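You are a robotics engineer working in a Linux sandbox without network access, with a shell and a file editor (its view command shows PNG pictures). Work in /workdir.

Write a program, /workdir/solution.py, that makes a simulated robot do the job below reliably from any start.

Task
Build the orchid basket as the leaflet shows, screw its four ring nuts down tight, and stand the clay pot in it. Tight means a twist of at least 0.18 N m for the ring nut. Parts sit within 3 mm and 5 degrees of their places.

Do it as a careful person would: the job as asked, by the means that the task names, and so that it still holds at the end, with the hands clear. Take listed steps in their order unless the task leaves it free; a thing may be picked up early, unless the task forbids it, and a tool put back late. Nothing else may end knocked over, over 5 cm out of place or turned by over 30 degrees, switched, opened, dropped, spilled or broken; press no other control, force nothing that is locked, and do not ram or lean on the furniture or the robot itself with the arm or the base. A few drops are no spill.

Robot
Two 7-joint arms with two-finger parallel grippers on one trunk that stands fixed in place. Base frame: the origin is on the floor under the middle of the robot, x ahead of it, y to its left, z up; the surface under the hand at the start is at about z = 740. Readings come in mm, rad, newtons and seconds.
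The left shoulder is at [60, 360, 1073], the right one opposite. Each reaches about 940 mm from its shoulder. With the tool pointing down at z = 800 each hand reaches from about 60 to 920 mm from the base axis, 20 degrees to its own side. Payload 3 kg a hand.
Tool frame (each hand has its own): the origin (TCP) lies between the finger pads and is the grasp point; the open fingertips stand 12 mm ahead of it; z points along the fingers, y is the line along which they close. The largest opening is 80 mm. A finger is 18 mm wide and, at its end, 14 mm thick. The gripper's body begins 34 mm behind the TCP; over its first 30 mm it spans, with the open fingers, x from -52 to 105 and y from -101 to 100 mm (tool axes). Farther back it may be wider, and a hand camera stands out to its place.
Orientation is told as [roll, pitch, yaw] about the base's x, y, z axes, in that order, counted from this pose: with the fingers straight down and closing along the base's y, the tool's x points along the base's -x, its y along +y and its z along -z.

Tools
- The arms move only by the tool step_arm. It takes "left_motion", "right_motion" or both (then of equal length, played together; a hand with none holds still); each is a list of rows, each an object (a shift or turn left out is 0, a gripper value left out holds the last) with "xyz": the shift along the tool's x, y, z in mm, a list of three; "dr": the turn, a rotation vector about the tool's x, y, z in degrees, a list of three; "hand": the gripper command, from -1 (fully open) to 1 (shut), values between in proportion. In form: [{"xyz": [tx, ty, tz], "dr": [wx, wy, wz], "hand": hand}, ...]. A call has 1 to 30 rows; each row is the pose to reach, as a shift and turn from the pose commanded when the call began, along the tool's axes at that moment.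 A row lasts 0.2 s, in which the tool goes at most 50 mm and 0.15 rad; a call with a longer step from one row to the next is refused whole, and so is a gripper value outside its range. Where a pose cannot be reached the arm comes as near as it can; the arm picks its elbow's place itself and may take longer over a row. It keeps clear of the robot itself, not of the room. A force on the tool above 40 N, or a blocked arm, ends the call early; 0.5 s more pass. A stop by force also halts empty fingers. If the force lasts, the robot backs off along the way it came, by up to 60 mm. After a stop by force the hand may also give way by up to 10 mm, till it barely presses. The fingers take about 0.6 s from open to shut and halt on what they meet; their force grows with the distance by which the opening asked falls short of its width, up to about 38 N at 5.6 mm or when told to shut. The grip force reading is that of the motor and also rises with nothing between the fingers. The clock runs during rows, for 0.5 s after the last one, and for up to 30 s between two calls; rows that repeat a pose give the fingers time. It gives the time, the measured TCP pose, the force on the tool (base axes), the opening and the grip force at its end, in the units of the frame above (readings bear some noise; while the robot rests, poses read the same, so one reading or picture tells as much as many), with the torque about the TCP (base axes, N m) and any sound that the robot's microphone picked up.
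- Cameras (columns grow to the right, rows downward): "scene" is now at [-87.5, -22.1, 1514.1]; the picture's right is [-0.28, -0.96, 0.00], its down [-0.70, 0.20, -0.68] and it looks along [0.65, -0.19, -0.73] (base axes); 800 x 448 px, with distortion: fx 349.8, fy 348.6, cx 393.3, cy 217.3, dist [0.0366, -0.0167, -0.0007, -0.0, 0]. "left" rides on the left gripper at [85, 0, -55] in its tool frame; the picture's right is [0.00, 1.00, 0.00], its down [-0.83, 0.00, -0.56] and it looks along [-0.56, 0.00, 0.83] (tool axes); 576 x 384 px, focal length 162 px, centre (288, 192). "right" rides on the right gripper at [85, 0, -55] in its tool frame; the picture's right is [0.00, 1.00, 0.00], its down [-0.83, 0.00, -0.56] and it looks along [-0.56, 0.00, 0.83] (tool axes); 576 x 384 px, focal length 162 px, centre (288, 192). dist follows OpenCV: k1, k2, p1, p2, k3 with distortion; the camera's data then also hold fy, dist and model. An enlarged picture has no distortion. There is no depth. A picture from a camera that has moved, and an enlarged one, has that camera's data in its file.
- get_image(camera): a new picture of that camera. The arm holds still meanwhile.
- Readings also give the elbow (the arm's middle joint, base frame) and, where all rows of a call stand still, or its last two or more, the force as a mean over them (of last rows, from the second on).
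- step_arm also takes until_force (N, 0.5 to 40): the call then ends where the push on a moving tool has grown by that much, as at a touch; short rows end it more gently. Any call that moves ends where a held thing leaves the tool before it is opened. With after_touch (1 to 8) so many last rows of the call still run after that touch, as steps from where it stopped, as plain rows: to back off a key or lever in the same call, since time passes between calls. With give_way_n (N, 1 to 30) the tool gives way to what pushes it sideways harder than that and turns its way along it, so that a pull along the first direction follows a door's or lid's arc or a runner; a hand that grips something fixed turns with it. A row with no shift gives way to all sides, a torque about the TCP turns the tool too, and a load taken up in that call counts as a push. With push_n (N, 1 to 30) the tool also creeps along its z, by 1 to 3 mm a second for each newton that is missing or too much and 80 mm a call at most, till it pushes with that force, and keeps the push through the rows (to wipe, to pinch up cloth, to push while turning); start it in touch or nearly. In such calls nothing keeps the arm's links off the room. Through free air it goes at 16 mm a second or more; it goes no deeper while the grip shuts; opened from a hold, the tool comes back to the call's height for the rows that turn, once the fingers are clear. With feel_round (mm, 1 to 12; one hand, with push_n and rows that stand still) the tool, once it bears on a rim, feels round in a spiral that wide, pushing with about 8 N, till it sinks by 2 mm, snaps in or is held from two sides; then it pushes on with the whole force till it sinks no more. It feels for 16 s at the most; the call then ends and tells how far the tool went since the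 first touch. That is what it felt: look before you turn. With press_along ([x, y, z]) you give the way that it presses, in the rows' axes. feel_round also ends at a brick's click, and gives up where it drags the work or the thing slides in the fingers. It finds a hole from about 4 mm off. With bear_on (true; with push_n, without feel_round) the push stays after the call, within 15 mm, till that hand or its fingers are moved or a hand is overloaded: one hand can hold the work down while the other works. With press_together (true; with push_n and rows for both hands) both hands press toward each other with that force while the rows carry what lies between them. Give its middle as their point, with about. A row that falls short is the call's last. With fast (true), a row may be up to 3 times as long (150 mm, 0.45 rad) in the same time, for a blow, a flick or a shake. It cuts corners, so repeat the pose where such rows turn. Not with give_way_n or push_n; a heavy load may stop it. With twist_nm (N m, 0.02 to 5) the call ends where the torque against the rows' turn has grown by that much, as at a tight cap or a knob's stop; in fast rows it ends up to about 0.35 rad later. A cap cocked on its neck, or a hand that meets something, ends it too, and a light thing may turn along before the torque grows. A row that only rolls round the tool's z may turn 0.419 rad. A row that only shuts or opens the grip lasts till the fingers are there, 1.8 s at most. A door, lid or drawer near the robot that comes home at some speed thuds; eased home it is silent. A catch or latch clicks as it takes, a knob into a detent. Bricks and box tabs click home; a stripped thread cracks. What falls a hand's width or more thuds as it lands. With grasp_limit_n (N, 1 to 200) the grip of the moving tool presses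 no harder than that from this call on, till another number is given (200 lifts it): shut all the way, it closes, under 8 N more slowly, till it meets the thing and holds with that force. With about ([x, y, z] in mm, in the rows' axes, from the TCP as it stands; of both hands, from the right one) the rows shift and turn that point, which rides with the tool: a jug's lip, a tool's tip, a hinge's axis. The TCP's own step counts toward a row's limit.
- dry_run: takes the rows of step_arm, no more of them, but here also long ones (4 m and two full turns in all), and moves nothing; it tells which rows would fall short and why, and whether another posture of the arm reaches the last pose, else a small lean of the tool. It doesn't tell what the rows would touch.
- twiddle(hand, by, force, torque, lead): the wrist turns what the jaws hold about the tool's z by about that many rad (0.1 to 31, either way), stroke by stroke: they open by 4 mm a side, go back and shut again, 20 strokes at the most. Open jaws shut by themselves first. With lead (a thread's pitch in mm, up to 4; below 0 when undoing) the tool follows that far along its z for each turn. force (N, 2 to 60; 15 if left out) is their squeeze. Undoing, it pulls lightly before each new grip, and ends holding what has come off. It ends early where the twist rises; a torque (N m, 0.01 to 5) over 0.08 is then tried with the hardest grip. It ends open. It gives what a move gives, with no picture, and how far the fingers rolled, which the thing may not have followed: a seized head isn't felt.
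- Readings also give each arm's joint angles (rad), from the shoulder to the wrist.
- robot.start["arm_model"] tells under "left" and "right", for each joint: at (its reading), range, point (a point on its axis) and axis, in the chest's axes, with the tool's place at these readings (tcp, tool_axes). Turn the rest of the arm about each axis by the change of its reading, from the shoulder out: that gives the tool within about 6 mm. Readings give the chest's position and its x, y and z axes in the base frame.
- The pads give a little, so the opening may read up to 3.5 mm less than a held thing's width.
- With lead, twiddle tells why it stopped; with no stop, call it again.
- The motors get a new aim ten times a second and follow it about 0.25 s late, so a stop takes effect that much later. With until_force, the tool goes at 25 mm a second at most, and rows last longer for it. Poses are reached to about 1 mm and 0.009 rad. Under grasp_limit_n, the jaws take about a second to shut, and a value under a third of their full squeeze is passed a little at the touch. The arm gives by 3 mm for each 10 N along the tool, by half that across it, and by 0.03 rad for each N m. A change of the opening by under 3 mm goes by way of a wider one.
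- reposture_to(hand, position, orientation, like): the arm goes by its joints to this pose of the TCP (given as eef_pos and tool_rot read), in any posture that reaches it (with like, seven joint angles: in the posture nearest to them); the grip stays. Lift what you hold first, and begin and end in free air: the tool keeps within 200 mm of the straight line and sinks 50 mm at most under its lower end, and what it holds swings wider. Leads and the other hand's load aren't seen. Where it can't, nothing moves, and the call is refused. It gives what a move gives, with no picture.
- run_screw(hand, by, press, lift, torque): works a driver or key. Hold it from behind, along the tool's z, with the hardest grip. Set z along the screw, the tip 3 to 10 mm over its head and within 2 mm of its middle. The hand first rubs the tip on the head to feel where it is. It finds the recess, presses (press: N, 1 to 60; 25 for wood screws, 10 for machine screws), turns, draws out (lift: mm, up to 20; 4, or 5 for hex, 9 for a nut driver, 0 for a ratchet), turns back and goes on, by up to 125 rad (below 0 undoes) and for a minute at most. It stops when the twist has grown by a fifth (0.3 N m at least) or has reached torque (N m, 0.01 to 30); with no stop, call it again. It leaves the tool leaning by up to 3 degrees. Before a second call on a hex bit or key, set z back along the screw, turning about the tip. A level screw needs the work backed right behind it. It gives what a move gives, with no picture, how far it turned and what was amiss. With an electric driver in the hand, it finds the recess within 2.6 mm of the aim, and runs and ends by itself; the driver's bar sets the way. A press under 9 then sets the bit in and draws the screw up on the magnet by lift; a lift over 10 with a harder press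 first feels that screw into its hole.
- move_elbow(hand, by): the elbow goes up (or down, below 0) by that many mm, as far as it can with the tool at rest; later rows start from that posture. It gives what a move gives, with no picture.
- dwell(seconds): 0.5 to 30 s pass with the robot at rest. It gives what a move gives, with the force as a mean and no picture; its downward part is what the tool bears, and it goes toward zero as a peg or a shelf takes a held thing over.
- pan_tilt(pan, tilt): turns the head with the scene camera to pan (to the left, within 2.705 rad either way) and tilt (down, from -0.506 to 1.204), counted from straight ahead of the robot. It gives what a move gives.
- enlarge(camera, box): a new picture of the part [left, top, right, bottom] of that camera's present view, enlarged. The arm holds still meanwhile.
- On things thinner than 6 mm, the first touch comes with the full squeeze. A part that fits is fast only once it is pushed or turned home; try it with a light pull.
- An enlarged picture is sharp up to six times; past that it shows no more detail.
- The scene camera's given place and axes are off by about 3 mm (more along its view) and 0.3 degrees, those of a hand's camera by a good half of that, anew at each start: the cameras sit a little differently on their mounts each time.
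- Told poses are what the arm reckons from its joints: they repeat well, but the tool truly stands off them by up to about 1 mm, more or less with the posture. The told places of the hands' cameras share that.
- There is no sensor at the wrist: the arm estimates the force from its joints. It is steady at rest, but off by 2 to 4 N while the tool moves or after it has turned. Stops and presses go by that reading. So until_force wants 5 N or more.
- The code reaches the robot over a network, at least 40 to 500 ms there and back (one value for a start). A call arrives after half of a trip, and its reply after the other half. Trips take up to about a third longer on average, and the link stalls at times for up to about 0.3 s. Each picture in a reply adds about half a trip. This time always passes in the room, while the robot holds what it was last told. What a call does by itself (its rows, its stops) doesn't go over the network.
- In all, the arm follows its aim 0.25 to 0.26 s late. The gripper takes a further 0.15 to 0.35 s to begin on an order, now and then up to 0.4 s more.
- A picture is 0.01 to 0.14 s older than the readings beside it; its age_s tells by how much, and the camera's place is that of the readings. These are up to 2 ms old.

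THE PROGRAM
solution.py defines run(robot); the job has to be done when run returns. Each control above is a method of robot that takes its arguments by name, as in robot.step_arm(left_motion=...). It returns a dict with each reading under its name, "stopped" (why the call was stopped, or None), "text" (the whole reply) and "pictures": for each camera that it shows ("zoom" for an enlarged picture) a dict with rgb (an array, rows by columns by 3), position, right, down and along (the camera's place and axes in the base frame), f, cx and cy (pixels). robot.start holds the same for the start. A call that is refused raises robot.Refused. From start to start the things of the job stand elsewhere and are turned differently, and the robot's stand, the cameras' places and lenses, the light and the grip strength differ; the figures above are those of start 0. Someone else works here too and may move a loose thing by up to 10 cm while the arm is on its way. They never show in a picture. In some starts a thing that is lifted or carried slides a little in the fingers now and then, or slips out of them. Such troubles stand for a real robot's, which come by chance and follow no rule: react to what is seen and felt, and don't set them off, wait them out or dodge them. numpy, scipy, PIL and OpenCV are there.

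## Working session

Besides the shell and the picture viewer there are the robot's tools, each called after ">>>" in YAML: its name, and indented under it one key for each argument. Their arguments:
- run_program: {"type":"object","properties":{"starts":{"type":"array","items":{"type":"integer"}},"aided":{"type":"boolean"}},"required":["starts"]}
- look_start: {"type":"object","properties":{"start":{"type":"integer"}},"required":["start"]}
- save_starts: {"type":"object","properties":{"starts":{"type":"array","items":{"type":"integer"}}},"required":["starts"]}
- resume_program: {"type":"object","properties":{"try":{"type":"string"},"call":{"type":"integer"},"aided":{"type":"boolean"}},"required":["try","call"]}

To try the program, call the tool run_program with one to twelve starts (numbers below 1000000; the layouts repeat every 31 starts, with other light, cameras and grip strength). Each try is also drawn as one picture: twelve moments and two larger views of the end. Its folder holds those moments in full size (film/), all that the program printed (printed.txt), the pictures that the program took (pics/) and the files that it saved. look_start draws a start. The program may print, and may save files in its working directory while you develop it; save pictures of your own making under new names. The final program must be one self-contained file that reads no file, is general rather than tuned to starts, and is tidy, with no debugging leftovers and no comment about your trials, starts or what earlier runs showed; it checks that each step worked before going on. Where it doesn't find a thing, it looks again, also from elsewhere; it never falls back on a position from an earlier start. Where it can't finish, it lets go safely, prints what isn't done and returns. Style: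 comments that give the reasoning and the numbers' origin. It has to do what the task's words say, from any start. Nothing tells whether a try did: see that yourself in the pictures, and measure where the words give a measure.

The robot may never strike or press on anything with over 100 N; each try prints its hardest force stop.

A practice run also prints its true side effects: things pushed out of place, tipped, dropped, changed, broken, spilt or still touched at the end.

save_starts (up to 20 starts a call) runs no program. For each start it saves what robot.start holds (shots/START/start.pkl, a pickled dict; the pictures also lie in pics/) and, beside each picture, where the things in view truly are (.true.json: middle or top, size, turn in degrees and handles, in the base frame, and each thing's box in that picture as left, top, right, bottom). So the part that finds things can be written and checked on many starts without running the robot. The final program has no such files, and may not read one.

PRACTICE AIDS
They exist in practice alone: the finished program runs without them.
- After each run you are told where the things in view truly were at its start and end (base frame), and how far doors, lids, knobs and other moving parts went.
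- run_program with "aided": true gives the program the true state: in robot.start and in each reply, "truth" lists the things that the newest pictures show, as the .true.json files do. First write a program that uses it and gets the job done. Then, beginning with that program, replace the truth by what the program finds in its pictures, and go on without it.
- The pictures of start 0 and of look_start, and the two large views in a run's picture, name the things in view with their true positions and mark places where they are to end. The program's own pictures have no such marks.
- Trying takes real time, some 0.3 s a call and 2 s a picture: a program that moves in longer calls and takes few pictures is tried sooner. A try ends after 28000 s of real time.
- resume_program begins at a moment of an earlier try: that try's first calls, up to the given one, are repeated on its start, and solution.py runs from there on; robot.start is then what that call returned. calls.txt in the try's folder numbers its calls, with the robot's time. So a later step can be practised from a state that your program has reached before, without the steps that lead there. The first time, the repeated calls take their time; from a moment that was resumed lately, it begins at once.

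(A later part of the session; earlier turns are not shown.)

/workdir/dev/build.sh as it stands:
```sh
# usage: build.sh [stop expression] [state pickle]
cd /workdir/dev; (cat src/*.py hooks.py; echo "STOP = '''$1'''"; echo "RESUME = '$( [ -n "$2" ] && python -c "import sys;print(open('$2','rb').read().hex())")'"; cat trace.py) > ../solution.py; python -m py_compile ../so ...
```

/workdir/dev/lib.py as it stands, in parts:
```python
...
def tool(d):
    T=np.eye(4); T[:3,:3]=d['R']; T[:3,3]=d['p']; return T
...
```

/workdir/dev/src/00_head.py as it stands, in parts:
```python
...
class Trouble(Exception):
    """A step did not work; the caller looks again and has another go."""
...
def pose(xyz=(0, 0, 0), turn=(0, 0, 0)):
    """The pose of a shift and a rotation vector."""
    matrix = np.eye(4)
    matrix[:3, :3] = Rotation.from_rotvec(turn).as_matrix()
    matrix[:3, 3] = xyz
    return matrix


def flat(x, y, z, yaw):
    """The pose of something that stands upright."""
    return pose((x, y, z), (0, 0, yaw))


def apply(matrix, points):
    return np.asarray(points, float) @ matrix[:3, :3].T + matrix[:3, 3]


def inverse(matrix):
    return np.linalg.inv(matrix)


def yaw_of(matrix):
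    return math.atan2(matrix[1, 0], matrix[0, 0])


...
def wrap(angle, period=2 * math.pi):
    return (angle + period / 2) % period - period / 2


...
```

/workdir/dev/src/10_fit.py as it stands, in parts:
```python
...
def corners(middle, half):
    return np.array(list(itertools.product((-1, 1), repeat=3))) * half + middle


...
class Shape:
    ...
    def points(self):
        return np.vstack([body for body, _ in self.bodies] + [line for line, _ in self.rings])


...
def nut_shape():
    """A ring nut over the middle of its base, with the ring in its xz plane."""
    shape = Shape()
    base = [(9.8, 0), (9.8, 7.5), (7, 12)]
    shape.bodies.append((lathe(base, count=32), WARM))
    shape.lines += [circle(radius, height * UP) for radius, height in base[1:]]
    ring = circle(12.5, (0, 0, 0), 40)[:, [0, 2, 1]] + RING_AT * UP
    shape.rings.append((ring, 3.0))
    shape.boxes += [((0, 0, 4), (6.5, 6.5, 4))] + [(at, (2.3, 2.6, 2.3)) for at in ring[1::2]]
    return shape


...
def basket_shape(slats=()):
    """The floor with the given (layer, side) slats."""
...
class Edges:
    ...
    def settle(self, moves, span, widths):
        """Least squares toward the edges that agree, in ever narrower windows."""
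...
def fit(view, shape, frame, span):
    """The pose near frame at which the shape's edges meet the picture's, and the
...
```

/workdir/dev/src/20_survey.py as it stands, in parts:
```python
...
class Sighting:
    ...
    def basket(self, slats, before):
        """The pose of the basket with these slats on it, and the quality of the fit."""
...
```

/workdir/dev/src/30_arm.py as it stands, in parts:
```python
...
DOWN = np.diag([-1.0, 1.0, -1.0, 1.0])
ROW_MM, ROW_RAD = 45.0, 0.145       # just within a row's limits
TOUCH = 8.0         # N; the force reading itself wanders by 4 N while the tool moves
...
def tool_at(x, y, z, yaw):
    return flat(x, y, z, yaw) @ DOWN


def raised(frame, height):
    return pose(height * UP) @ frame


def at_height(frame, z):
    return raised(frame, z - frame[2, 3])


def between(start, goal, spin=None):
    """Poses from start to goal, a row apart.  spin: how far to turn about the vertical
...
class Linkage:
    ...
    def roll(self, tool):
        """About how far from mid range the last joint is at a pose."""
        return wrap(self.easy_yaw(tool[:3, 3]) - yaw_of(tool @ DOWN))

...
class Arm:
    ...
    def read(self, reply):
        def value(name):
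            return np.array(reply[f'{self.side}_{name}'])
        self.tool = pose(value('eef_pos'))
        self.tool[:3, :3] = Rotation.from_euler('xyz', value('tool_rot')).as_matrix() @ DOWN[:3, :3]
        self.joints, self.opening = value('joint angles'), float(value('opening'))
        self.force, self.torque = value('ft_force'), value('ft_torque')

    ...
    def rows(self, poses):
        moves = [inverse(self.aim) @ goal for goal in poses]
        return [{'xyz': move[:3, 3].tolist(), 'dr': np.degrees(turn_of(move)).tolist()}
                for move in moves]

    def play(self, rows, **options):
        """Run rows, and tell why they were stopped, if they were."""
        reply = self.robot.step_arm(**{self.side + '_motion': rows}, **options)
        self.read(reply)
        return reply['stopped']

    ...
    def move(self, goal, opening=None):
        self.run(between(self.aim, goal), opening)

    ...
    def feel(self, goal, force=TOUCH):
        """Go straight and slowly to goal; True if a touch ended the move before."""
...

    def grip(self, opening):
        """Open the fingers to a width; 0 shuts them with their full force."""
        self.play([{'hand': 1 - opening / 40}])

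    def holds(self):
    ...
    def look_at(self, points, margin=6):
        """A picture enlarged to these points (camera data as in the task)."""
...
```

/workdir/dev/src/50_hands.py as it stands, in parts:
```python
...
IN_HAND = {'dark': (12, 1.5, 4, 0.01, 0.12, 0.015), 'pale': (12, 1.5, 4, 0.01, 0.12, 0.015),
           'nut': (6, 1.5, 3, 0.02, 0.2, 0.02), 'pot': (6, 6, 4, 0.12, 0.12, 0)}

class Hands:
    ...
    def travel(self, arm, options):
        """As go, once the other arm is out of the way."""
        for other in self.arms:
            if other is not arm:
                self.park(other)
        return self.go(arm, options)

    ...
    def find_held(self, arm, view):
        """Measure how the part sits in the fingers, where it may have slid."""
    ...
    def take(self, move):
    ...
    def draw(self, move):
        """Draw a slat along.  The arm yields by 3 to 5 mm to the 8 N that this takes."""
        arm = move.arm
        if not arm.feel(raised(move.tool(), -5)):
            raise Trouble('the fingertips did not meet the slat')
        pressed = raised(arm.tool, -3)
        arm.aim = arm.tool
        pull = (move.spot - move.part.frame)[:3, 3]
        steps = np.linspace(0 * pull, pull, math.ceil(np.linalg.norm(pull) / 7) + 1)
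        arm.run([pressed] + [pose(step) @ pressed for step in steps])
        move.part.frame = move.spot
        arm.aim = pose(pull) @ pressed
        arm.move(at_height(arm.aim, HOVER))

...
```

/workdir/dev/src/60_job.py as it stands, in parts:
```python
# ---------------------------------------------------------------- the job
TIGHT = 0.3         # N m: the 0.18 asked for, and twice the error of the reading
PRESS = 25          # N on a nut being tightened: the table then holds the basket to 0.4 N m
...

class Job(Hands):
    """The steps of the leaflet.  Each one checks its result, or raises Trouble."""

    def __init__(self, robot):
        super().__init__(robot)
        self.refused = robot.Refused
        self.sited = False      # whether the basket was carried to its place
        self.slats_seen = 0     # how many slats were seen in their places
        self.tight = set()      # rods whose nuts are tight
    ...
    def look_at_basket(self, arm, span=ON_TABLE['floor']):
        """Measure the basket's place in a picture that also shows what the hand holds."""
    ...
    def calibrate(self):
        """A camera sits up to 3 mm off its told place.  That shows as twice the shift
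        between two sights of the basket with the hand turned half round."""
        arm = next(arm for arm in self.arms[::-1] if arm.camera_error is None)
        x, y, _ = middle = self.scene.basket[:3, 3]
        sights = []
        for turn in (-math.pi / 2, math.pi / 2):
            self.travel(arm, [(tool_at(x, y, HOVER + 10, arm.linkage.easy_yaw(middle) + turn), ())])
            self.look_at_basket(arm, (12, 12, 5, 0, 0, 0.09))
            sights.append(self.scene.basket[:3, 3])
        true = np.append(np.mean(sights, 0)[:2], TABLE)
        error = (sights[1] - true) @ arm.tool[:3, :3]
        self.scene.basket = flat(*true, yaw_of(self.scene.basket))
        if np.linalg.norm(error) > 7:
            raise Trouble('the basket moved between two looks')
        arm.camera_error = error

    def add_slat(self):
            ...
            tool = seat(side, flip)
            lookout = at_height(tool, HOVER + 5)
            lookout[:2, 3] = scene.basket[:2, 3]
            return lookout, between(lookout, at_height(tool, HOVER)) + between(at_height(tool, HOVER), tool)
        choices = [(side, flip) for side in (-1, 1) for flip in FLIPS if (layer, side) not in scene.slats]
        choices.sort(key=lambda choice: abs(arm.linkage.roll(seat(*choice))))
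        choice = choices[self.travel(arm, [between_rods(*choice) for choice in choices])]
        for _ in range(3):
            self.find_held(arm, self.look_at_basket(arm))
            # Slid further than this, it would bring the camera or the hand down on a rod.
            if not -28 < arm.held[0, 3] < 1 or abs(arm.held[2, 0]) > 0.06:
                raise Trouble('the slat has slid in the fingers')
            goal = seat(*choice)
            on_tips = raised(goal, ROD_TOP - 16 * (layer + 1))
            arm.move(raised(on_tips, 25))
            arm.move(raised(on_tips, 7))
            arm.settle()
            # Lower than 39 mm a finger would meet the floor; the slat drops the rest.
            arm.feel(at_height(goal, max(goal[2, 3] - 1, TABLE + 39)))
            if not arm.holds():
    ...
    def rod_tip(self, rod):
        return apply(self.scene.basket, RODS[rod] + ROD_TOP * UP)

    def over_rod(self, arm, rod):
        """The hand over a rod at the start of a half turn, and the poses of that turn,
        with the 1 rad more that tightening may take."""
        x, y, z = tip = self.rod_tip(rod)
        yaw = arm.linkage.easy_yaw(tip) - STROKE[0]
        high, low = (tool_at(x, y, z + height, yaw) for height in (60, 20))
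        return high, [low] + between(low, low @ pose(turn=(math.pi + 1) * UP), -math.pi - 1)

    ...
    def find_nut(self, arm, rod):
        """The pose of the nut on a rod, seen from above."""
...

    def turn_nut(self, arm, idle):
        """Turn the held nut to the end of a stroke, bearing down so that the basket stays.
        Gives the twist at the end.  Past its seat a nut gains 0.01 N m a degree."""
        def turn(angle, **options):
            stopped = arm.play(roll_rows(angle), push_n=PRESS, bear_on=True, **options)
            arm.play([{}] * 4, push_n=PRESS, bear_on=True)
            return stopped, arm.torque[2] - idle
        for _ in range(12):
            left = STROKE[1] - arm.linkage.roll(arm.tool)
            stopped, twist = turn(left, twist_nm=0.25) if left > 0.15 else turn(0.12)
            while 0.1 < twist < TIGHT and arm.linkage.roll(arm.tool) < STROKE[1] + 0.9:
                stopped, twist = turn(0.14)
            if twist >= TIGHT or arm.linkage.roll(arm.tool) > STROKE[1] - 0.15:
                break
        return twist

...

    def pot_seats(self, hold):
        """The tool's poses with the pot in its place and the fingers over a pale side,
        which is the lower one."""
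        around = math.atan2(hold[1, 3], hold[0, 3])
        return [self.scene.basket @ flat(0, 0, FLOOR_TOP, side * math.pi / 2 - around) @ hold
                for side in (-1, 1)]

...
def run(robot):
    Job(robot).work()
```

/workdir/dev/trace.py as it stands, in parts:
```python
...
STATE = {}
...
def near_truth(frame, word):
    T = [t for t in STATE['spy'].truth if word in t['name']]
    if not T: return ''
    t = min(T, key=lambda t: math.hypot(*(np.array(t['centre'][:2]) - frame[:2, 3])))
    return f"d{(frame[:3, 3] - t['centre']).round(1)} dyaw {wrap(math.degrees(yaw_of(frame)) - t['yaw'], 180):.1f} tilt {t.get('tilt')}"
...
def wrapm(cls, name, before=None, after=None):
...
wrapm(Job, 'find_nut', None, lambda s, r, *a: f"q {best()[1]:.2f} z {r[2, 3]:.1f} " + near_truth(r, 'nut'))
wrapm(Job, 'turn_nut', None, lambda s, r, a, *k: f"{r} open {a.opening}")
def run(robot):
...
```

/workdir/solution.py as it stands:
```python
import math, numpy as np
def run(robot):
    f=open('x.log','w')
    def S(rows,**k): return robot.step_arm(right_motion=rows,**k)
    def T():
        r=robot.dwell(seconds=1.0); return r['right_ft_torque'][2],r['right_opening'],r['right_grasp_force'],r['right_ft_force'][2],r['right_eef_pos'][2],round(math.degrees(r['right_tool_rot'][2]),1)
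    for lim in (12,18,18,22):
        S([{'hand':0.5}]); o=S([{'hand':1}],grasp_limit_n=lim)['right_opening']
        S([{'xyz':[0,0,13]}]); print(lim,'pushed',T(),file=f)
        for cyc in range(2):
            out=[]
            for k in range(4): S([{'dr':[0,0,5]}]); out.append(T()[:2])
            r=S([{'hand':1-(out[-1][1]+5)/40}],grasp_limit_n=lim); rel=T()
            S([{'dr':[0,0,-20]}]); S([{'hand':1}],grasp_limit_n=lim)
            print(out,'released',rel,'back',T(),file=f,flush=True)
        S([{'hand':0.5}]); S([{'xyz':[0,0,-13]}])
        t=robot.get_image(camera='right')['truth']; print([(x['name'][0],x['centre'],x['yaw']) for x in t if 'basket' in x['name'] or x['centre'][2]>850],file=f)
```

View /workdir/v/a.png

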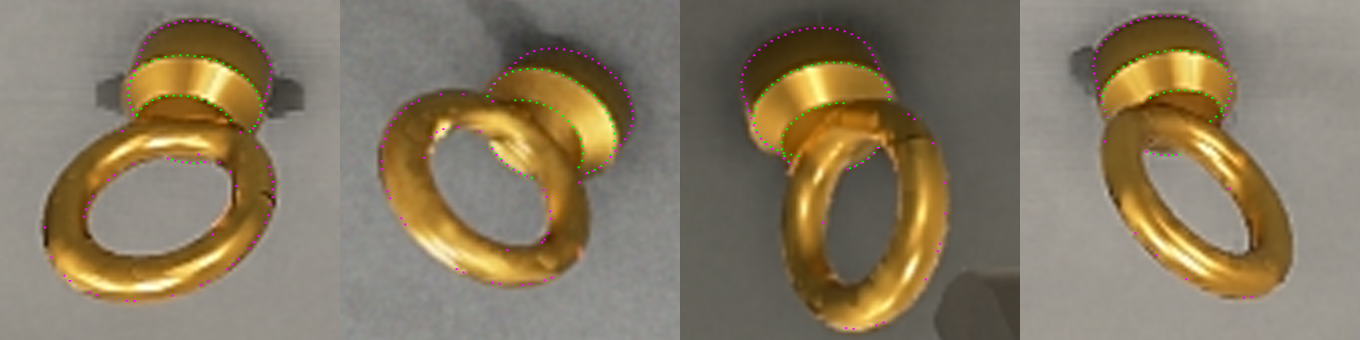

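```bash
cd /workdir/dev && python - <<'E'
s=open('src/10_fit.py').read()
s=s.replace("base = [(9.8, 0), (9.8, 7.5), (7, 12)]","base = [(9.6, 0), (9.6, 7), (7, 12)]").replace("shape.rings.append((ring, 3.0))","shape.rings.append((ring, 2.8))").replace("(2.3, 2.6, 2.3)","(2.1, 2.4, 2.1)")
open('src/10_fit.py','w').write(s)

s=open('src/30_arm.py').read()
s=s.replace('''    def grip(self, opening):
        """Open the fingers to a width; 0 shuts them with their full force."""
        self.play([{'hand': 1 - opening / 40}])
''','''    def roll(self, angle):
        """Turn the tool about its own axis, in the longer rows that this may have."""
        count = math.ceil(abs(angle) / ROLL_RAD)
        self.strain([self.aim @ pose(turn=UP * angle * k / count) for k in range(1, count + 1)])

    def strain(self, poses):
        """Aim at poses while something holds the tool back, as the arm is a spring."""
        stopped = self.play(self.rows(poses))
        self.aim = self.tool if stopped else poses[-1]
        if stopped:
            raise Trouble(f'the {self.side} arm was stopped ({stopped})')

    def grip(self, opening, force=200):
        """Open the fingers to a width; 0 shuts them, with full force unless told less."""
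        self.play([{'hand': 1 - opening / 40}], grasp_limit_n=force)
''').replace("ROW_MM, ROW_RAD = 45.0, 0.145       # just within a row's limits","ROW_MM, ROW_RAD, ROLL_RAD = 45.0, 0.145, 0.4    # just within a row's limits")
open('src/30_arm.py','w').write(s)

s=open('src/50_hands.py').read()
s=s.replace("'nut': (6, 1.5, 3, 0.02, 0.2, 0.02)","'nut': (4, 1.5, 4, 0, 0, 0.02)")
s=s.replace('''        arm.run([pressed] + [pose(step) @ pressed for step in steps])
        move.part.frame = move.spot
        arm.aim = pose(pull) @ pressed
''','''        arm.strain([pressed] + [pose(step) @ pressed for step in steps])
        move.part.frame = move.spot
''')
open('src/50_hands.py','w').write(s)

s=open('src/60_job.py').read()
s=s[:s.index("TIGHT = 0.3")]+'''# The arm's own torque reading wanders by more than the 0.18 N m asked for, so the
# fingers are the gauge.  A ring pries pads of 18 mm apart at their grip times their
# width, 0.29 N m at 16 N, and then by 0.25 mm for each degree more.
RING_GRIP, PRIED = 16, 1.2
# By its weight the basket holds still against 0.25 N m.  The hand, aimed 9 mm deeper
# than the fingertips can go, bears on it with 20 N, and it then holds 0.45 N m.
BEAR_DOWN = 9
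ON_BASE = 24        # the TCP's height over a nut's foot with the fingertips on its base
STROKE = (-1.75, math.pi - 1.75)    # the wrist's roll at both ends of a half turn
CLEAR_OF_RING = 44  # an opening that passes round a ring of 31 mm


'''+s[s.index("class Job(Hands)"):]
s=s.replace("(12, 12, 5, 0, 0, 0.09))\n            sights.append(self.scene.basket[:3, 3])","(14, 14, 9, 0, 0, 0.09))\n            sights.append(self.scene.basket)")
s=s.replace("""        true = np.append(np.mean(sights, 0)[:2], TABLE)
        error = (sights[1] - true) @ arm.tool[:3, :3]
""","""        true = np.append(np.mean(sights, 0)[:2, 3], TABLE)
        error = (sights[1][:3, 3] - true) @ arm.tool[:3, :3]
""").replace("if np.linalg.norm(error) > 7:","if np.linalg.norm(error) > 14 or abs(wrap(yaw_of(sights[0]) - yaw_of(sights[1]))) > 0.03:").replace("A camera sits up to 3 mm off its told place.","A camera sits some mm off its told place.")
s=s.replace('''        """The hand over a rod at the start of a half turn, and the poses of that turn,
        with the 1 rad more that tightening may take."""''','''        """The hand over a rod at the start of a half turn, and the poses of that turn."""''').replace("between(low, low @ pose(turn=(math.pi + 1) * UP), -math.pi - 1)","between(low, low @ pose(turn=math.pi * UP), -math.pi)")
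s=s.replace('''            self.find_held(arm, self.look_at_basket(arm))
            if np.linalg.norm(arm.held[:2, 2]) > 0.15:
                raise Trouble('the nut has tipped in the fingers')
''','''            self.look_at_basket(arm)
            self.find_held(arm, arm.look_at(apply(arm.tool @ arm.held, SHAPES['nut'].points()), 15))
''')
old=s[s.index("    def turn_nut"):s.index("    def pot_seats")]
new='''    def basket_turn(self, arm, rod):
        """Measure how far the basket has turned along with the nut on a rod."""
        scene = self.scene
        view = arm.look_at(apply(scene.basket, corners(STACK_TOP * UP, (85, 85, 20))))
        before, shape, axis = scene.basket, basket_shape(scene.slats), pose(RODS[rod])
        best = (before, 0)
        for turn in np.arange(6) * -0.15:
            guess = before @ axis @ flat(0, 0, 0, turn) @ inverse(axis)
            best = max(best, fit(view, shape, guess, (9, 9, 0, 0, 0, 0.09)), key=lambda r: r[1])
            if best[1] > GOOD_FIT + 0.1:
                break
        if best[1] < GOOD_FIT:
            raise Trouble('the basket is not where it was')
        scene.basket = best[0]
        return wrap(yaw_of(before) - yaw_of(scene.basket))

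    def turn_home(self, arm, rod, angle, shut):
        """Turn the held nut in small steps while bearing down on it.  True once it pries
        the fingers from the opening shut, or takes the basket along."""
        arm.strain([raised(arm.aim, -BEAR_DOWN - 1.5)])
        count, turned = math.ceil(angle / ROLL_RAD), 0.0
        for steps_left in range(count)[::-1]:
            arm.roll(angle / count)
            if arm.opening > shut + PRIED:
                return True
            if steps_left % 2 == 0:
                turned += self.basket_turn(arm, rod)
                if turned > 0.09:       # a hand 2 mm off the rod wags it by 0.04 at most
                    return True
        return False

    def tighten(self):
        """Run a nut down in half turns.  It goes 1 mm a turn, so 12 or so seat it."""
        rod = next(rod for rod in self.scene.nuts if rod not in self.tight)
        arm = min(self.arms, key=lambda arm: gap(arm.aim, pose(self.rod_tip(rod))))
        high, stroke = self.over_rod(arm, rod)
        self.travel(arm, [(high, stroke)])
        nut = self.find_nut(arm, rod)
        x, y, _ = self.rod_tip(rod)
        seat = TABLE + STACK_TOP
        foot = max(nut[2, 3], seat)
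        # The first stroke is shorter by as much as the ring is already turned.
        ahead = (yaw_of(high @ DOWN) - yaw_of(nut) + 0.3) % math.pi - 0.3
        yaw, angle = yaw_of(high @ DOWN) - ahead, math.pi - ahead
        arm.move(tool_at(x, y, high[2, 3], yaw), CLEAR_OF_RING)
        arm.settle()
        if arm.feel(tool_at(x, y, foot + ON_BASE + 1.5, yaw)):
            raise Trouble('the hand met something on its way down to the nut')
        shut = math.inf
        for _ in range(24):
            arm.grip(0, RING_GRIP)
            if not 3 < arm.opening < 10:
                raise Trouble('the fingers did not close on the ring')
            shut = min(shut, arm.opening)
            if foot > seat + 2:
                arm.roll(angle)
            elif self.turn_home(arm, rod, angle, shut):
                break
            foot, angle = max(foot - angle / (2 * math.pi), seat), math.pi
            arm.grip(CLEAR_OF_RING)
            arm.move(at_height(arm.aim, foot + ON_BASE + 1.5))
            arm.roll(-math.pi)
        else:
            raise Trouble('the nut does not come tight')
        arm.grip(CLEAR_OF_RING)
        arm.move(at_height(arm.aim, high[2, 3]), 80)
        self.basket_turn(arm, rod)
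        if self.find_nut(arm, rod)[2, 3] > seat + 3:
            raise Trouble('the nut binds above its seat')
        self.tight.add(rod)

'''
s=s.replace(old,new)
open('src/60_job.py','w').write(s)
s=open('trace.py').read()
s=s.replace("""wrapm(Job, 'turn_nut', None, lambda s, r, a, *k: f"{r} open {a.opening}")""","""wrapm(Job, 'turn_home', None, lambda s, r, a, *k: f"{r} open {a.opening} shut {k[2]} F {a.force} z {a.tool[2, 3]}")
wrapm(Job, 'basket_turn', None, lambda s, r, a, *k: f"{r:.3f} q {best()[1]:.2f} n {len(STATE['fits'])} " + near_truth(s.scene.basket, 'basket'))""")
open('trace.py','w').write(s)
E
grep -h "add_nut t" ../runs/023_start{1,3,30}/log.txt; sh build.sh "n>700" ../runs/023_start1/st281.pkl
```

```text
281 add_nut t=512.3 real 548
290 add_nut t=560.8 real 611
309 add_nut t=585.5 real 647
```

```bash
cd /workdir; ls dev dev/src runs | head -100; wc -l dev/src/*.py; cat dev/build.sh; cat dev/hooks.py; cat dev/trace.py
```

```text
dev:
b2.py
base.py
build.sh
d1.py
d2.py
d3.py
d4.py
dbg.py
dbg2.py
e1.py
e2.py
e3.py
e4.py
e5.py
e6.py
e7.py
e8.py
e9.py
hooks.py
hv.py
kin.py
lay.py
lib.py
mock.py
mont.py
o1.py
show.sh
src
src_bak1
t1.py
t2.py
t3.py
t4.py
t5.py
t6.py
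t7.py
t8.py
top.py
trace.py
x1.py

dev/src:
00_head.py
10_fit.py
15_boxes.py
20_survey.py
30_arm.py
35_grasps.py
40_plan.py
50_hands.py
60_job.py

runs:
004_start0
005_start30
006_start30
007_start30
008_start30
009_start30
010_start30
011_start30
012_start30
013_start32
013_start33
013_start35
013_start36
013_start44
013_start48
013_start54
013_start55
014_start30
015_start30
016_start62
016_start65
016_start68
016_start69
016_start70
016_start71
016_start72
016_start73
016_start74
016_start76
016_start77
016_start78
017_start80
017_start81
017_start82
017_start83
017_start84
017_start87
017_start88
017_start89
017_start90
017_start91
017_start92
018_start0
019_start0
020_start30
021_start30
   77 dev/src/00_head.py
  269 dev/src/10_fit.py
   53 dev/src/15_boxes.py
  354 dev/src/20_survey.py
  276 dev/src/30_arm.py
  102 dev/src/35_grasps.py
  290 dev/src/40_plan.py
  186 dev/src/50_hands.py
  352 dev/src/60_job.py
 1959 total
# usage: build.sh [stop expression] [state pickle]
cd /workdir/dev; (cat src/*.py hooks.py; echo "STOP = '''$1'''"; echo "RESUME = '$( [ -n "$2" ] && python -c "import sys;print(open('$2','rb').read().hex())")'"; cat trace.py) > ../solution.py; python -m py_compile ../solution.py


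# ======== development hooks
import pickle, time, traceback
np.set_printoptions(precision=1, suppress=True, linewidth=200)
def log(*a):
    with open('log.txt', 'a') as f: print(*a, file=f)
def short(T): return np.r_[T[:3, 3], np.degrees(Rotation.from_matrix(T[:3, :3]).as_euler('xyz'))].round(1)
class Spy:
    def __init__(s, robot):
        s.r, s.start, s.Refused, s.n, s.truth, s.last = robot, robot.start, robot.Refused, 0, robot.start.get('truth') or [], robot.start
    def __getattr__(s, name):
        def call(**kw):
            s.n += 1
            r = getattr(s.r, name)(**kw)
            if r.get('truth'): s.truth = r['truth']
            side = 'left' if 'left_motion' in kw or kw.get('hand') == 'left' or kw.get('camera') == 'left' else 'right'
            if name == 'enlarge':
                l = s.last
                pic = dict(r['pictures']['zoom']); pic['rgb'] = None
                pickle.dump(dict(pic=pic, png=cv2.imencode('.png', r['pictures']['zoom']['rgb'])[1], truth=r.get('truth'), pos=l[side + '_eef_pos'], rot=l[side + '_tool_rot'], opening=l[side + '_opening']), open(f'p{s.n}.pkl', 'wb'))
                with open('calls.log', 'a') as f: print(s.n, 'enlarge', side[0], kw['box'], file=f)
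                return r
            s.last = r
            extra = [l[:120] for l in r['text'].split('\n') if any(w in l for w in ('sound', 'hear', 'thud', 'crack', 'short'))]
            with open('calls.log', 'a') as f:
                print(s.n, r.get('clock'), name[:4], side[0], len(kw.get(side + '_motion', ())), {k[:2]: v for k, v in kw.items() if k in ('until_force', 'push_n', 'twist_nm')} or '', np.array(r[side + '_eef_pos']), np.degrees(r[side + '_tool_rot']).round(1), 'o', r[side + '_opening'], 'F', np.array(r[side + '_ft_force']), 'Tz', r[side + '_ft_torque'][2], (r['stopped'] or '')[:150], extra or '', file=f)
            return r
        return call
_run, _fit = run, fit
STATE = {}
def fit(view, shape, frame, span):
    out = _fit(view, shape, frame, span)
    if not STATE.get('quiet'): STATE.setdefault('fits', []).append(out)
    return out
def near_truth(frame, word):
    T = [t for t in STATE['spy'].truth if word in t['name']]
    if not T: return ''
    t = min(T, key=lambda t: math.hypot(*(np.array(t['centre'][:2]) - frame[:2, 3])))
    return f"d{(frame[:3, 3] - t['centre']).round(1)} dyaw {wrap(math.degrees(yaw_of(frame)) - t['yaw'], 180):.1f} tilt {t.get('tilt')}"
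WORD = dict(dark='dark', pale='pale', nut='nut', pot='pot', floor='basket')
def best(): 
    f = STATE.get('fits') or [(np.eye(4), 0)]; return max(f, key=lambda r: r[1])
def wrapm(cls, name, before=None, after=None):
    f = getattr(cls, name)
    def g(self, *a, **k):
        STATE['fits'] = []; t = time.time()
        if before: log(STATE['spy'].n, name, before(self, *a, **k))
        try: r = f(self, *a, **k)
        except Exception as e:
            if not getattr(e, 'seen', 0):
                e.seen = 1; log(STATE['spy'].n, '!!', name, repr(e)[:300], 'q', round(best()[1], 2), short(best()[0]))
                if not isinstance(e, Trouble): log(traceback.format_exc())
            raise
        if after: log(STATE['spy'].n, '  ', name, after(self, r, *a, **k))
        return r
    setattr(cls, name, g)
for n in ('site_basket', 'calibrate', 'add_slat', 'check_slat', 'add_nut', 'tighten', 'add_pot', 'centre_pot', 'free_hands'):
    def bef(s):
        pickle.dump(dict(scene=s.scene.__dict__ | {'parts': [(p.kind, p.frame) for p in s.scene.parts]}, errs=[a.camera_error for a in s.arms], job={k: v for k, v in s.__dict__.items() if k not in ('arms', 'scene', 'planner', 'refused', 'next_step')}), open(f"st{STATE['spy'].n}.pkl", 'wb'))
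        return f"t={STATE['spy'].last.get('clock')} real {time.time() - STATE['t0']:.0f}"
    wrapm(Job, n, bef, (lambda s, r: [a.camera_error for a in s.arms]) if n == 'calibrate' else None)
wrapm(Hands, 'survey', None, lambda s, r: {k: len(s.scene.loose(k)) for k in IN_HAND})
wrapm(Hands, 'carry_out', lambda s, m: f"{m.arm.side[0]} {m.part.kind} {short(m.part.frame)[[0, 1, 5]]} o{m.grasp.opening:.0f} tilt {math.degrees(math.acos(min(1, -m.tool()[2, 2]))):.0f} {'' if m.spot is None else short(m.spot)[[0, 1, 5]]}")
wrapm(Hands, 'look_round', None, lambda s, r, a, p: near_truth(p.frame, WORD[p.kind]) + f" q {max([q for f, q in STATE['fits'] if gap(f, p.frame) < 3] + [0]):.2f}")
wrapm(Hands, 'find_held', None, lambda s, r, a, v: f"{short(a.held @ DOWN)} q {best()[1]:.2f} " + near_truth(a.tool @ a.held, WORD[a.part.kind]))
wrapm(Job, 'look_at_basket', None, lambda s, r, *a: f"q {best()[1]:.2f} " + near_truth(s.scene.basket, 'basket'))
wrapm(Job, 'check_slat', None, lambda s, r: f"q {STATE['fits'][-1][1]:.2f} {short(inverse(s.scene.basket @ slat_place(*s.scene.slats[-1])) @ STATE['fits'][-1][0])}")
wrapm(Job, 'find_nut', None, lambda s, r, *a: f"q {best()[1]:.2f} z {r[2, 3]:.1f} " + near_truth(r, 'nut'))
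wrapm(Job, 'turn_home', None, lambda s, r, a, *k: f"{r} open {a.opening} shut {k[2]} F {a.force} z {a.tool[2, 3]}")
wrapm(Job, 'basket_turn', None, lambda s, r, a, *k: f"{r:.3f} q {best()[1]:.2f} n {len(STATE['fits'])} " + near_truth(s.scene.basket, 'basket'))
def run(robot):
    STATE['spy'], STATE['t0'] = Spy(robot), time.time()
    job = Job(STATE['spy'])
    if RESUME:
        d = pickle.loads(bytes.fromhex(RESUME)); job.scene.__dict__.update(d['scene']); job.scene.parts = [Part(k, f) for k, f in job.scene.parts]; job.__dict__.update(d['job'])
        for a, e in zip(job.arms, d['errs']): a.camera_error = e
    STATE['job'] = job
    if STOP:
        nxt = job.next_step
        job.next_step = lambda: None if eval(STOP, {'job': job, 'n': STATE['spy'].n, 'S': job.scene}) else nxt()
    job.work()
    log('end real', round(time.time() - STATE['t0']))
```

```bash
cd /workdir; cat dev/src/60_job.py
```

```text
# ---------------------------------------------------------------- the job
# The arm's own torque reading wanders by more than the 0.18 N m asked for, so the
# fingers are the gauge.  A ring pries pads of 18 mm apart at their grip times their
# width, 0.29 N m at 16 N, and then by 0.25 mm for each degree more.
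RING_GRIP, PRIED = 16, 1.2
# By its weight the basket holds still against 0.25 N m.  The hand, aimed 9 mm deeper
# than the fingertips can go, bears on it with 20 N, and it then holds 0.45 N m.
BEAR_DOWN = 9
ON_BASE = 24        # the TCP's height over a nut's foot with the fingertips on its base
STROKE = (-1.75, math.pi - 1.75)    # the wrist's roll at both ends of a half turn
CLEAR_OF_RING = 44  # an opening that passes round a ring of 31 mm


class Job(Hands):
    """The steps of the leaflet.  Each one checks its result, or raises Trouble."""

    def __init__(self, robot):
        super().__init__(robot)
        self.refused = robot.Refused
        self.sited = False      # whether the basket was carried to its place
        self.slats_seen = 0     # how many slats were seen in their places
        self.tight = set()      # rods whose nuts are tight
        self.centred = False    # whether the pot was seen in its place

    def look_at_basket(self, arm, span=ON_TABLE['floor']):
        """Measure the basket's place in a picture that also shows what the hand holds."""
        scene = self.scene
        points = apply(scene.basket, corners(ROD_TOP / 2 * UP, (85, 85, ROD_TOP / 2)))
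        if arm.part:
            points = np.vstack([points, apply(arm.tool @ arm.held, SHAPES[arm.part.kind].points())])
        view = arm.look_at(points)
        view.screens += [(raised(scene.basket, FLOOR_TOP), SHAPES['pot'].boxes)] * scene.potted
        frame, quality = fit(view, basket_shape(scene.slats), scene.basket, span)
        if quality < GOOD_FIT:
            raise Trouble('the basket is not where it was')
        scene.basket = frame
        return view

    def site_basket(self):
        """Clear a place that both arms reach, and carry the floor there by a rod."""
        planner = self.planner
        planner.target, blockers = planner.basket_spot()
        for _ in range(12):
            move = next(filter(None, (planner.shift(part, self.arms, depth=depth)
                                      for depth in (0, 2) for part in blockers)), None)
            if move is None:
                break
            if self.carry_out(move) and move.grasp.opening and move.part in blockers:
                blockers.remove(move.part)
        if planner.in_way(work_room(planner.target)):
            raise Trouble('the place for the basket is not clear')
        floor = Part('floor', self.scene.basket)
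        others = planner.obstacles(floor)
        for move in planner.moves(floor, 'other', self.arms, others):
            move.spot = planner.target
            if planner.reaches(move.arm, move.spot @ move.grasp.hold, others) and self.carry_out(move):
                self.scene.basket, planner.target = floor.frame, None
                self.sited = True
                return
        raise Trouble('the basket floor cannot be carried')

    def calibrate(self):
        """A camera sits some mm off its told place.  That shows as twice the shift
        between two sights of the basket with the hand turned half round."""
        arm = next(arm for arm in self.arms[::-1] if arm.camera_error is None)
        x, y, _ = middle = self.scene.basket[:3, 3]
        sights = []
        for turn in (-math.pi / 2, math.pi / 2):
            self.travel(arm, [(tool_at(x, y, HOVER + 10, arm.linkage.easy_yaw(middle) + turn), ())])
            self.look_at_basket(arm, (14, 14, 9, 0, 0, 0.09))
            sights.append(self.scene.basket)
        true = np.append(np.mean(sights, 0)[:2, 3], TABLE)
        error = (sights[1][:3, 3] - true) @ arm.tool[:3, :3]
        self.scene.basket = flat(*true, yaw_of(self.scene.basket))
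        if np.linalg.norm(error) > 14 or abs(wrap(yaw_of(sights[0]) - yaw_of(sights[1]))) > 0.03:
            raise Trouble('the basket moved between two looks')
        arm.camera_error = error

    def add_slat(self):
        scene = self.scene
        layer = len(scene.slats) // 2
        arm = self.fetch(LAYERS[layer])

        def seat(side, flip):
            return scene.basket @ slat_place(layer, side) @ flat(0, 0, 0, flip) @ inverse(arm.held)

        def between_rods(side, flip):
            """From here the camera sees all four rods beside the slat."""
            tool = seat(side, flip)
            lookout = at_height(tool, HOVER + 5)
            lookout[:2, 3] = scene.basket[:2, 3]
            return lookout, between(lookout, at_height(tool, HOVER)) + between(at_height(tool, HOVER), tool)
        choices = [(side, flip) for side in (-1, 1) for flip in FLIPS if (layer, side) not in scene.slats]
        choices.sort(key=lambda choice: abs(arm.linkage.roll(seat(*choice))))
        choice = choices[self.travel(arm, [between_rods(*choice) for choice in choices])]
        for _ in range(3):
            self.find_held(arm, self.look_at_basket(arm))
            # Slid further than this, it would bring the camera or the hand down on a rod.
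            if not -28 < arm.held[0, 3] < 1 or abs(arm.held[2, 0]) > 0.06:
                raise Trouble('the slat has slid in the fingers')
            goal = seat(*choice)
            on_tips = raised(goal, ROD_TOP - 16 * (layer + 1))
            arm.move(raised(on_tips, 25))
            arm.move(raised(on_tips, 7))
            arm.settle()
            # Lower than 39 mm a finger would meet the floor; the slat drops the rest.
            arm.feel(at_height(goal, max(goal[2, 3] - 1, TABLE + 39)))
            if not arm.holds():
                raise Trouble('the slat slipped out of the fingers')
            if arm.tool[2, 3] < on_tips[2, 3] - 6:
                break
            arm.move(at_height(arm.aim, HOVER + 5))
            arm.move(between_rods(*choice)[0])
        else:
            raise Trouble('the slat does not go on the rods')
        scene.parts.remove(arm.part)
        scene.slats.append((layer, choice[0]))
        self.let_go(arm, 27)

    def nearest_arm(self):
        return min(self.arms, key=lambda arm: gap(arm.aim, self.scene.basket))

    def look_into_basket(self, arm, turns, height=HOVER + 5):
        x, y, _ = self.scene.basket[:3, 3]
        self.travel(arm, [(tool_at(x, y, height, yaw_of(arm.aim @ DOWN) + turn), ()) for turn in turns])
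        return self.look_at_basket(arm)

    def check_slat(self):
        """See that the last slat lies right down on its rods; if it sticks, press it."""
        scene, arm = self.scene, self.nearest_arm()
        for turns in ((0, math.pi), (math.pi, 0.5, -0.5), (0.4, -0.4)):
            view = self.look_into_basket(arm, turns)
            place = scene.basket @ slat_place(*scene.slats[-1])
            frame, quality = fit(view, SLAT_OVER_WOOD, place, (0.7, 0.7, 5, 0, 0.04, 0))
            if quality > GOOD_FIT and abs(frame[2, 3] - place[2, 3]) < 3:
                self.slats_seen += 1
                return
        scene.slats.pop()
        raise Trouble('the slat is not seen in its place')

    def rod_tip(self, rod):
        return apply(self.scene.basket, RODS[rod] + ROD_TOP * UP)

    def over_rod(self, arm, rod):
        """The hand over a rod at the start of a half turn, and the poses of that turn."""
        x, y, z = tip = self.rod_tip(rod)
        yaw = arm.linkage.easy_yaw(tip) - STROKE[0]
        high, low = (tool_at(x, y, z + height, yaw) for height in (60, 20))
        return high, [low] + between(low, low @ pose(turn=math.pi * UP), -math.pi)

    def add_nut(self):
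        """Set a nut on a rod and give it the half turn that keeps it there."""
        scene = self.scene
        arm = self.fetch('nut')
        if arm.opening > 8:
            raise Trouble('the nut is pinched on edge')
        rods = sorted(set(range(len(RODS))) - set(scene.nuts),
                      key=lambda rod: abs(gap(pose(self.rod_tip(rod)), pose(arm.linkage.shoulder)) - 550))
        rod = rods[self.travel(arm, [self.over_rod(arm, rod) for rod in rods])]
        for _ in range(3):
            self.look_at_basket(arm)
            self.find_held(arm, arm.look_at(apply(arm.tool @ arm.held, SHAPES['nut'].points()), 15))
            on_tip = flat(*self.rod_tip(rod), yaw_of(arm.tool @ arm.held))
            arm.move(raised(on_tip, 6) @ inverse(arm.held))
            arm.settle()
            # The rod's tip enters by 2 mm; a nut that misses it comes down 9 mm.
            arm.feel(raised(on_tip, -7) @ inverse(arm.held), 6)
            if not arm.holds():
                raise Trouble('the nut slipped out of the fingers')
            if (arm.tool @ arm.held)[2, 3] > on_tip[2, 3] - 5:
                break
            arm.move(self.over_rod(arm, rod)[0])
        else:
            raise Trouble('the nut does not go on the rod')
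        arm.aim = arm.tool
        grip = inverse(on_tip) @ arm.aim
        arm.play(arm.rows([on_tip @ flat(0, 0, 0, -angle) @ grip
                           for angle in np.linspace(0, math.pi, 24)]), push_n=5)
        arm.aim = arm.tool
        scene.parts.remove(arm.part)
        scene.nuts.append(rod)
        self.let_go(arm, CLEAR_OF_RING)

    def find_nut(self, arm, rod):
        """The pose of the nut on a rod, seen from above."""
        self.look_at_basket(arm)
        place = pose(self.rod_tip(rod) - 5 * UP)
        view = arm.look_at(apply(place, corners(20 * UP, (25, 25, 30))))
        frame, quality = fit_nut(view, place, 2, 6)
        if quality < GOOD_FIT or gap(frame, place) > 3:
            self.scene.nuts.remove(rod)
            raise Trouble('the nut is not on its rod')
        return frame

    def basket_turn(self, arm, rod):
        """Measure how far the basket has turned along with the nut on a rod."""
        scene = self.scene
        view = arm.look_at(apply(scene.basket, corners(STACK_TOP * UP, (85, 85, 20))))
        before, shape, axis = scene.basket, basket_shape(scene.slats), pose(RODS[rod])
        best = (before, 0)
        for turn in np.arange(6) * -0.15:
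            guess = before @ axis @ flat(0, 0, 0, turn) @ inverse(axis)
            best = max(best, fit(view, shape, guess, (9, 9, 0, 0, 0, 0.09)), key=lambda r: r[1])
            if best[1] > GOOD_FIT + 0.1:
                break
        if best[1] < GOOD_FIT:
            raise Trouble('the basket is not where it was')
        scene.basket = best[0]
        return wrap(yaw_of(before) - yaw_of(scene.basket))

    def turn_home(self, arm, rod, angle, shut):
        """Turn the held nut in small steps while bearing down on it.  True once it pries
        the fingers from the opening shut, or takes the basket along."""
        arm.strain([raised(arm.aim, -BEAR_DOWN - 1.5)])
        count, turned = math.ceil(angle / ROLL_RAD), 0.0
        for steps_left in range(count)[::-1]:
            arm.roll(angle / count)
            if arm.opening > shut + PRIED:
                return True
            if steps_left % 2 == 0:
                turned += self.basket_turn(arm, rod)
                if turned > 0.09:       # a hand 2 mm off the rod wags it by 0.04 at most
                    return True
        return False

    def tighten(self):
        """Run a nut down in half turns.  It goes 1 mm a turn, so 12 or so seat it."""
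        rod = next(rod for rod in self.scene.nuts if rod not in self.tight)
        arm = min(self.arms, key=lambda arm: gap(arm.aim, pose(self.rod_tip(rod))))
        high, stroke = self.over_rod(arm, rod)
        self.travel(arm, [(high, stroke)])
        nut = self.find_nut(arm, rod)
        x, y, _ = self.rod_tip(rod)
        seat = TABLE + STACK_TOP
        foot = max(nut[2, 3], seat)
        # The first stroke is shorter by as much as the ring is already turned.
        ahead = (yaw_of(high @ DOWN) - yaw_of(nut) + 0.3) % math.pi - 0.3
        yaw, angle = yaw_of(high @ DOWN) - ahead, math.pi - ahead
        arm.move(tool_at(x, y, high[2, 3], yaw), CLEAR_OF_RING)
        arm.settle()
        if arm.feel(tool_at(x, y, foot + ON_BASE + 1.5, yaw)):
            raise Trouble('the hand met something on its way down to the nut')
        shut = math.inf
        for _ in range(24):
            arm.grip(0, RING_GRIP)
            if not 3 < arm.opening < 10:
                raise Trouble('the fingers did not close on the ring')
            shut = min(shut, arm.opening)
            if foot > seat + 2:
                arm.roll(angle)
            elif self.turn_home(arm, rod, angle, shut):
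                break
            foot, angle = max(foot - angle / (2 * math.pi), seat), math.pi
            arm.grip(CLEAR_OF_RING)
            arm.move(at_height(arm.aim, foot + ON_BASE + 1.5))
            arm.roll(-math.pi)
        else:
            raise Trouble('the nut does not come tight')
        arm.grip(CLEAR_OF_RING)
        arm.move(at_height(arm.aim, high[2, 3]), 80)
        self.basket_turn(arm, rod)
        if self.find_nut(arm, rod)[2, 3] > seat + 3:
            raise Trouble('the nut binds above its seat')
        self.tight.add(rod)

    def pot_seats(self, hold):
        """The tool's poses with the pot in its place and the fingers over a pale side,
        which is the lower one."""
        around = math.atan2(hold[1, 3], hold[0, 3])
        return [self.scene.basket @ flat(0, 0, FLOOR_TOP, side * math.pi / 2 - around) @ hold
                for side in (-1, 1)]

    def add_pot(self):
        scene = self.scene
        arm = self.fetch('pot')
        rise = STACK_TOP + NUT_HEIGHT + 20 - FLOOR_TOP      # the foot then clears the nuts
        side = self.travel(arm, [(raised(seat, rise), between(raised(seat, rise), seat))
                                 for seat in self.pot_seats(inverse(arm.held))])
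        self.find_held(arm, self.look_at_basket(arm))
        seat = self.pot_seats(inverse(arm.held))[side]
        arm.move(raised(seat, rise - 10))
        arm.settle()
        arm.feel(raised(seat, -3))
        if not arm.holds() or arm.tool[2, 3] > seat[2, 3] + 5:
            raise Trouble('the pot did not come down on the floor')
        scene.parts.remove(arm.part)
        scene.potted = True
        self.let_go(arm, 24)

    def centre_pot(self):
        scene, arm = self.scene, self.nearest_arm()
        view = self.look_into_basket(arm, (0, 0.5, -0.5), HOVER + 70)
        view.screens.pop()
        place = raised(scene.basket, FLOOR_TOP)
        frame, quality = fit(view, SHAPES['pot'], place, (12, 12, 0, 0, 0, 0))
        print('pot off by', gap(frame, place), quality)
        self.centred = True

    def next_step(self):
        scene = self.scene
        if scene.basket is None:
            return self.survey
        if not self.sited:
            return self.site_basket
        if any(arm.camera_error is None for arm in self.arms):
            return self.calibrate
        if self.slats_seen < len(scene.slats):
            return self.check_slat
        if len(scene.slats) < 2 * len(LAYERS):
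            return self.add_slat
        if len(self.tight) < len(scene.nuts):
            return self.tighten
        if len(scene.nuts) < len(RODS):
            return self.add_nut
        if not scene.potted:
            return self.add_pot
        return None if self.centred else self.centre_pot

    def free_hands(self):
        """Set down whatever is held, and raise the hands."""
        for arm in self.arms:
            arm.aim = arm.tool
            if not arm.holds():
                if arm.tool[2, 3] < HOVER - 5:
                    self.let_go(arm, min(max(arm.opening + 9, 20), 80))
                arm.part = None
                continue
            arm.move(at_height(arm.aim, max(HOVER, arm.aim[2, 3])))
            grasp = copy.copy(grasps_for(arm.part.kind)['other'][0])
            grasp.hold, grasp.opening = inverse(arm.held), round(arm.opening) + 10
            spot = self.planner.free_spot(Move(arm, arm.part, grasp), self.arms)
            self.set_down(arm, arm.part.frame if spot is None else spot, grasp.opening)

    def work(self):
        failures = 0
        while self.next_step() and failures < 6:
            try:
                if failures:
                    self.free_hands()
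                    self.survey()
                (self.next_step() or int)()
                failures = 0
            except (Trouble, self.refused) as trouble:
                print('Trying again:', trouble)
                failures += 1
        self.free_hands()
        for arm in self.arms:
            self.park(arm)


def run(robot):
    Job(robot).work()
```

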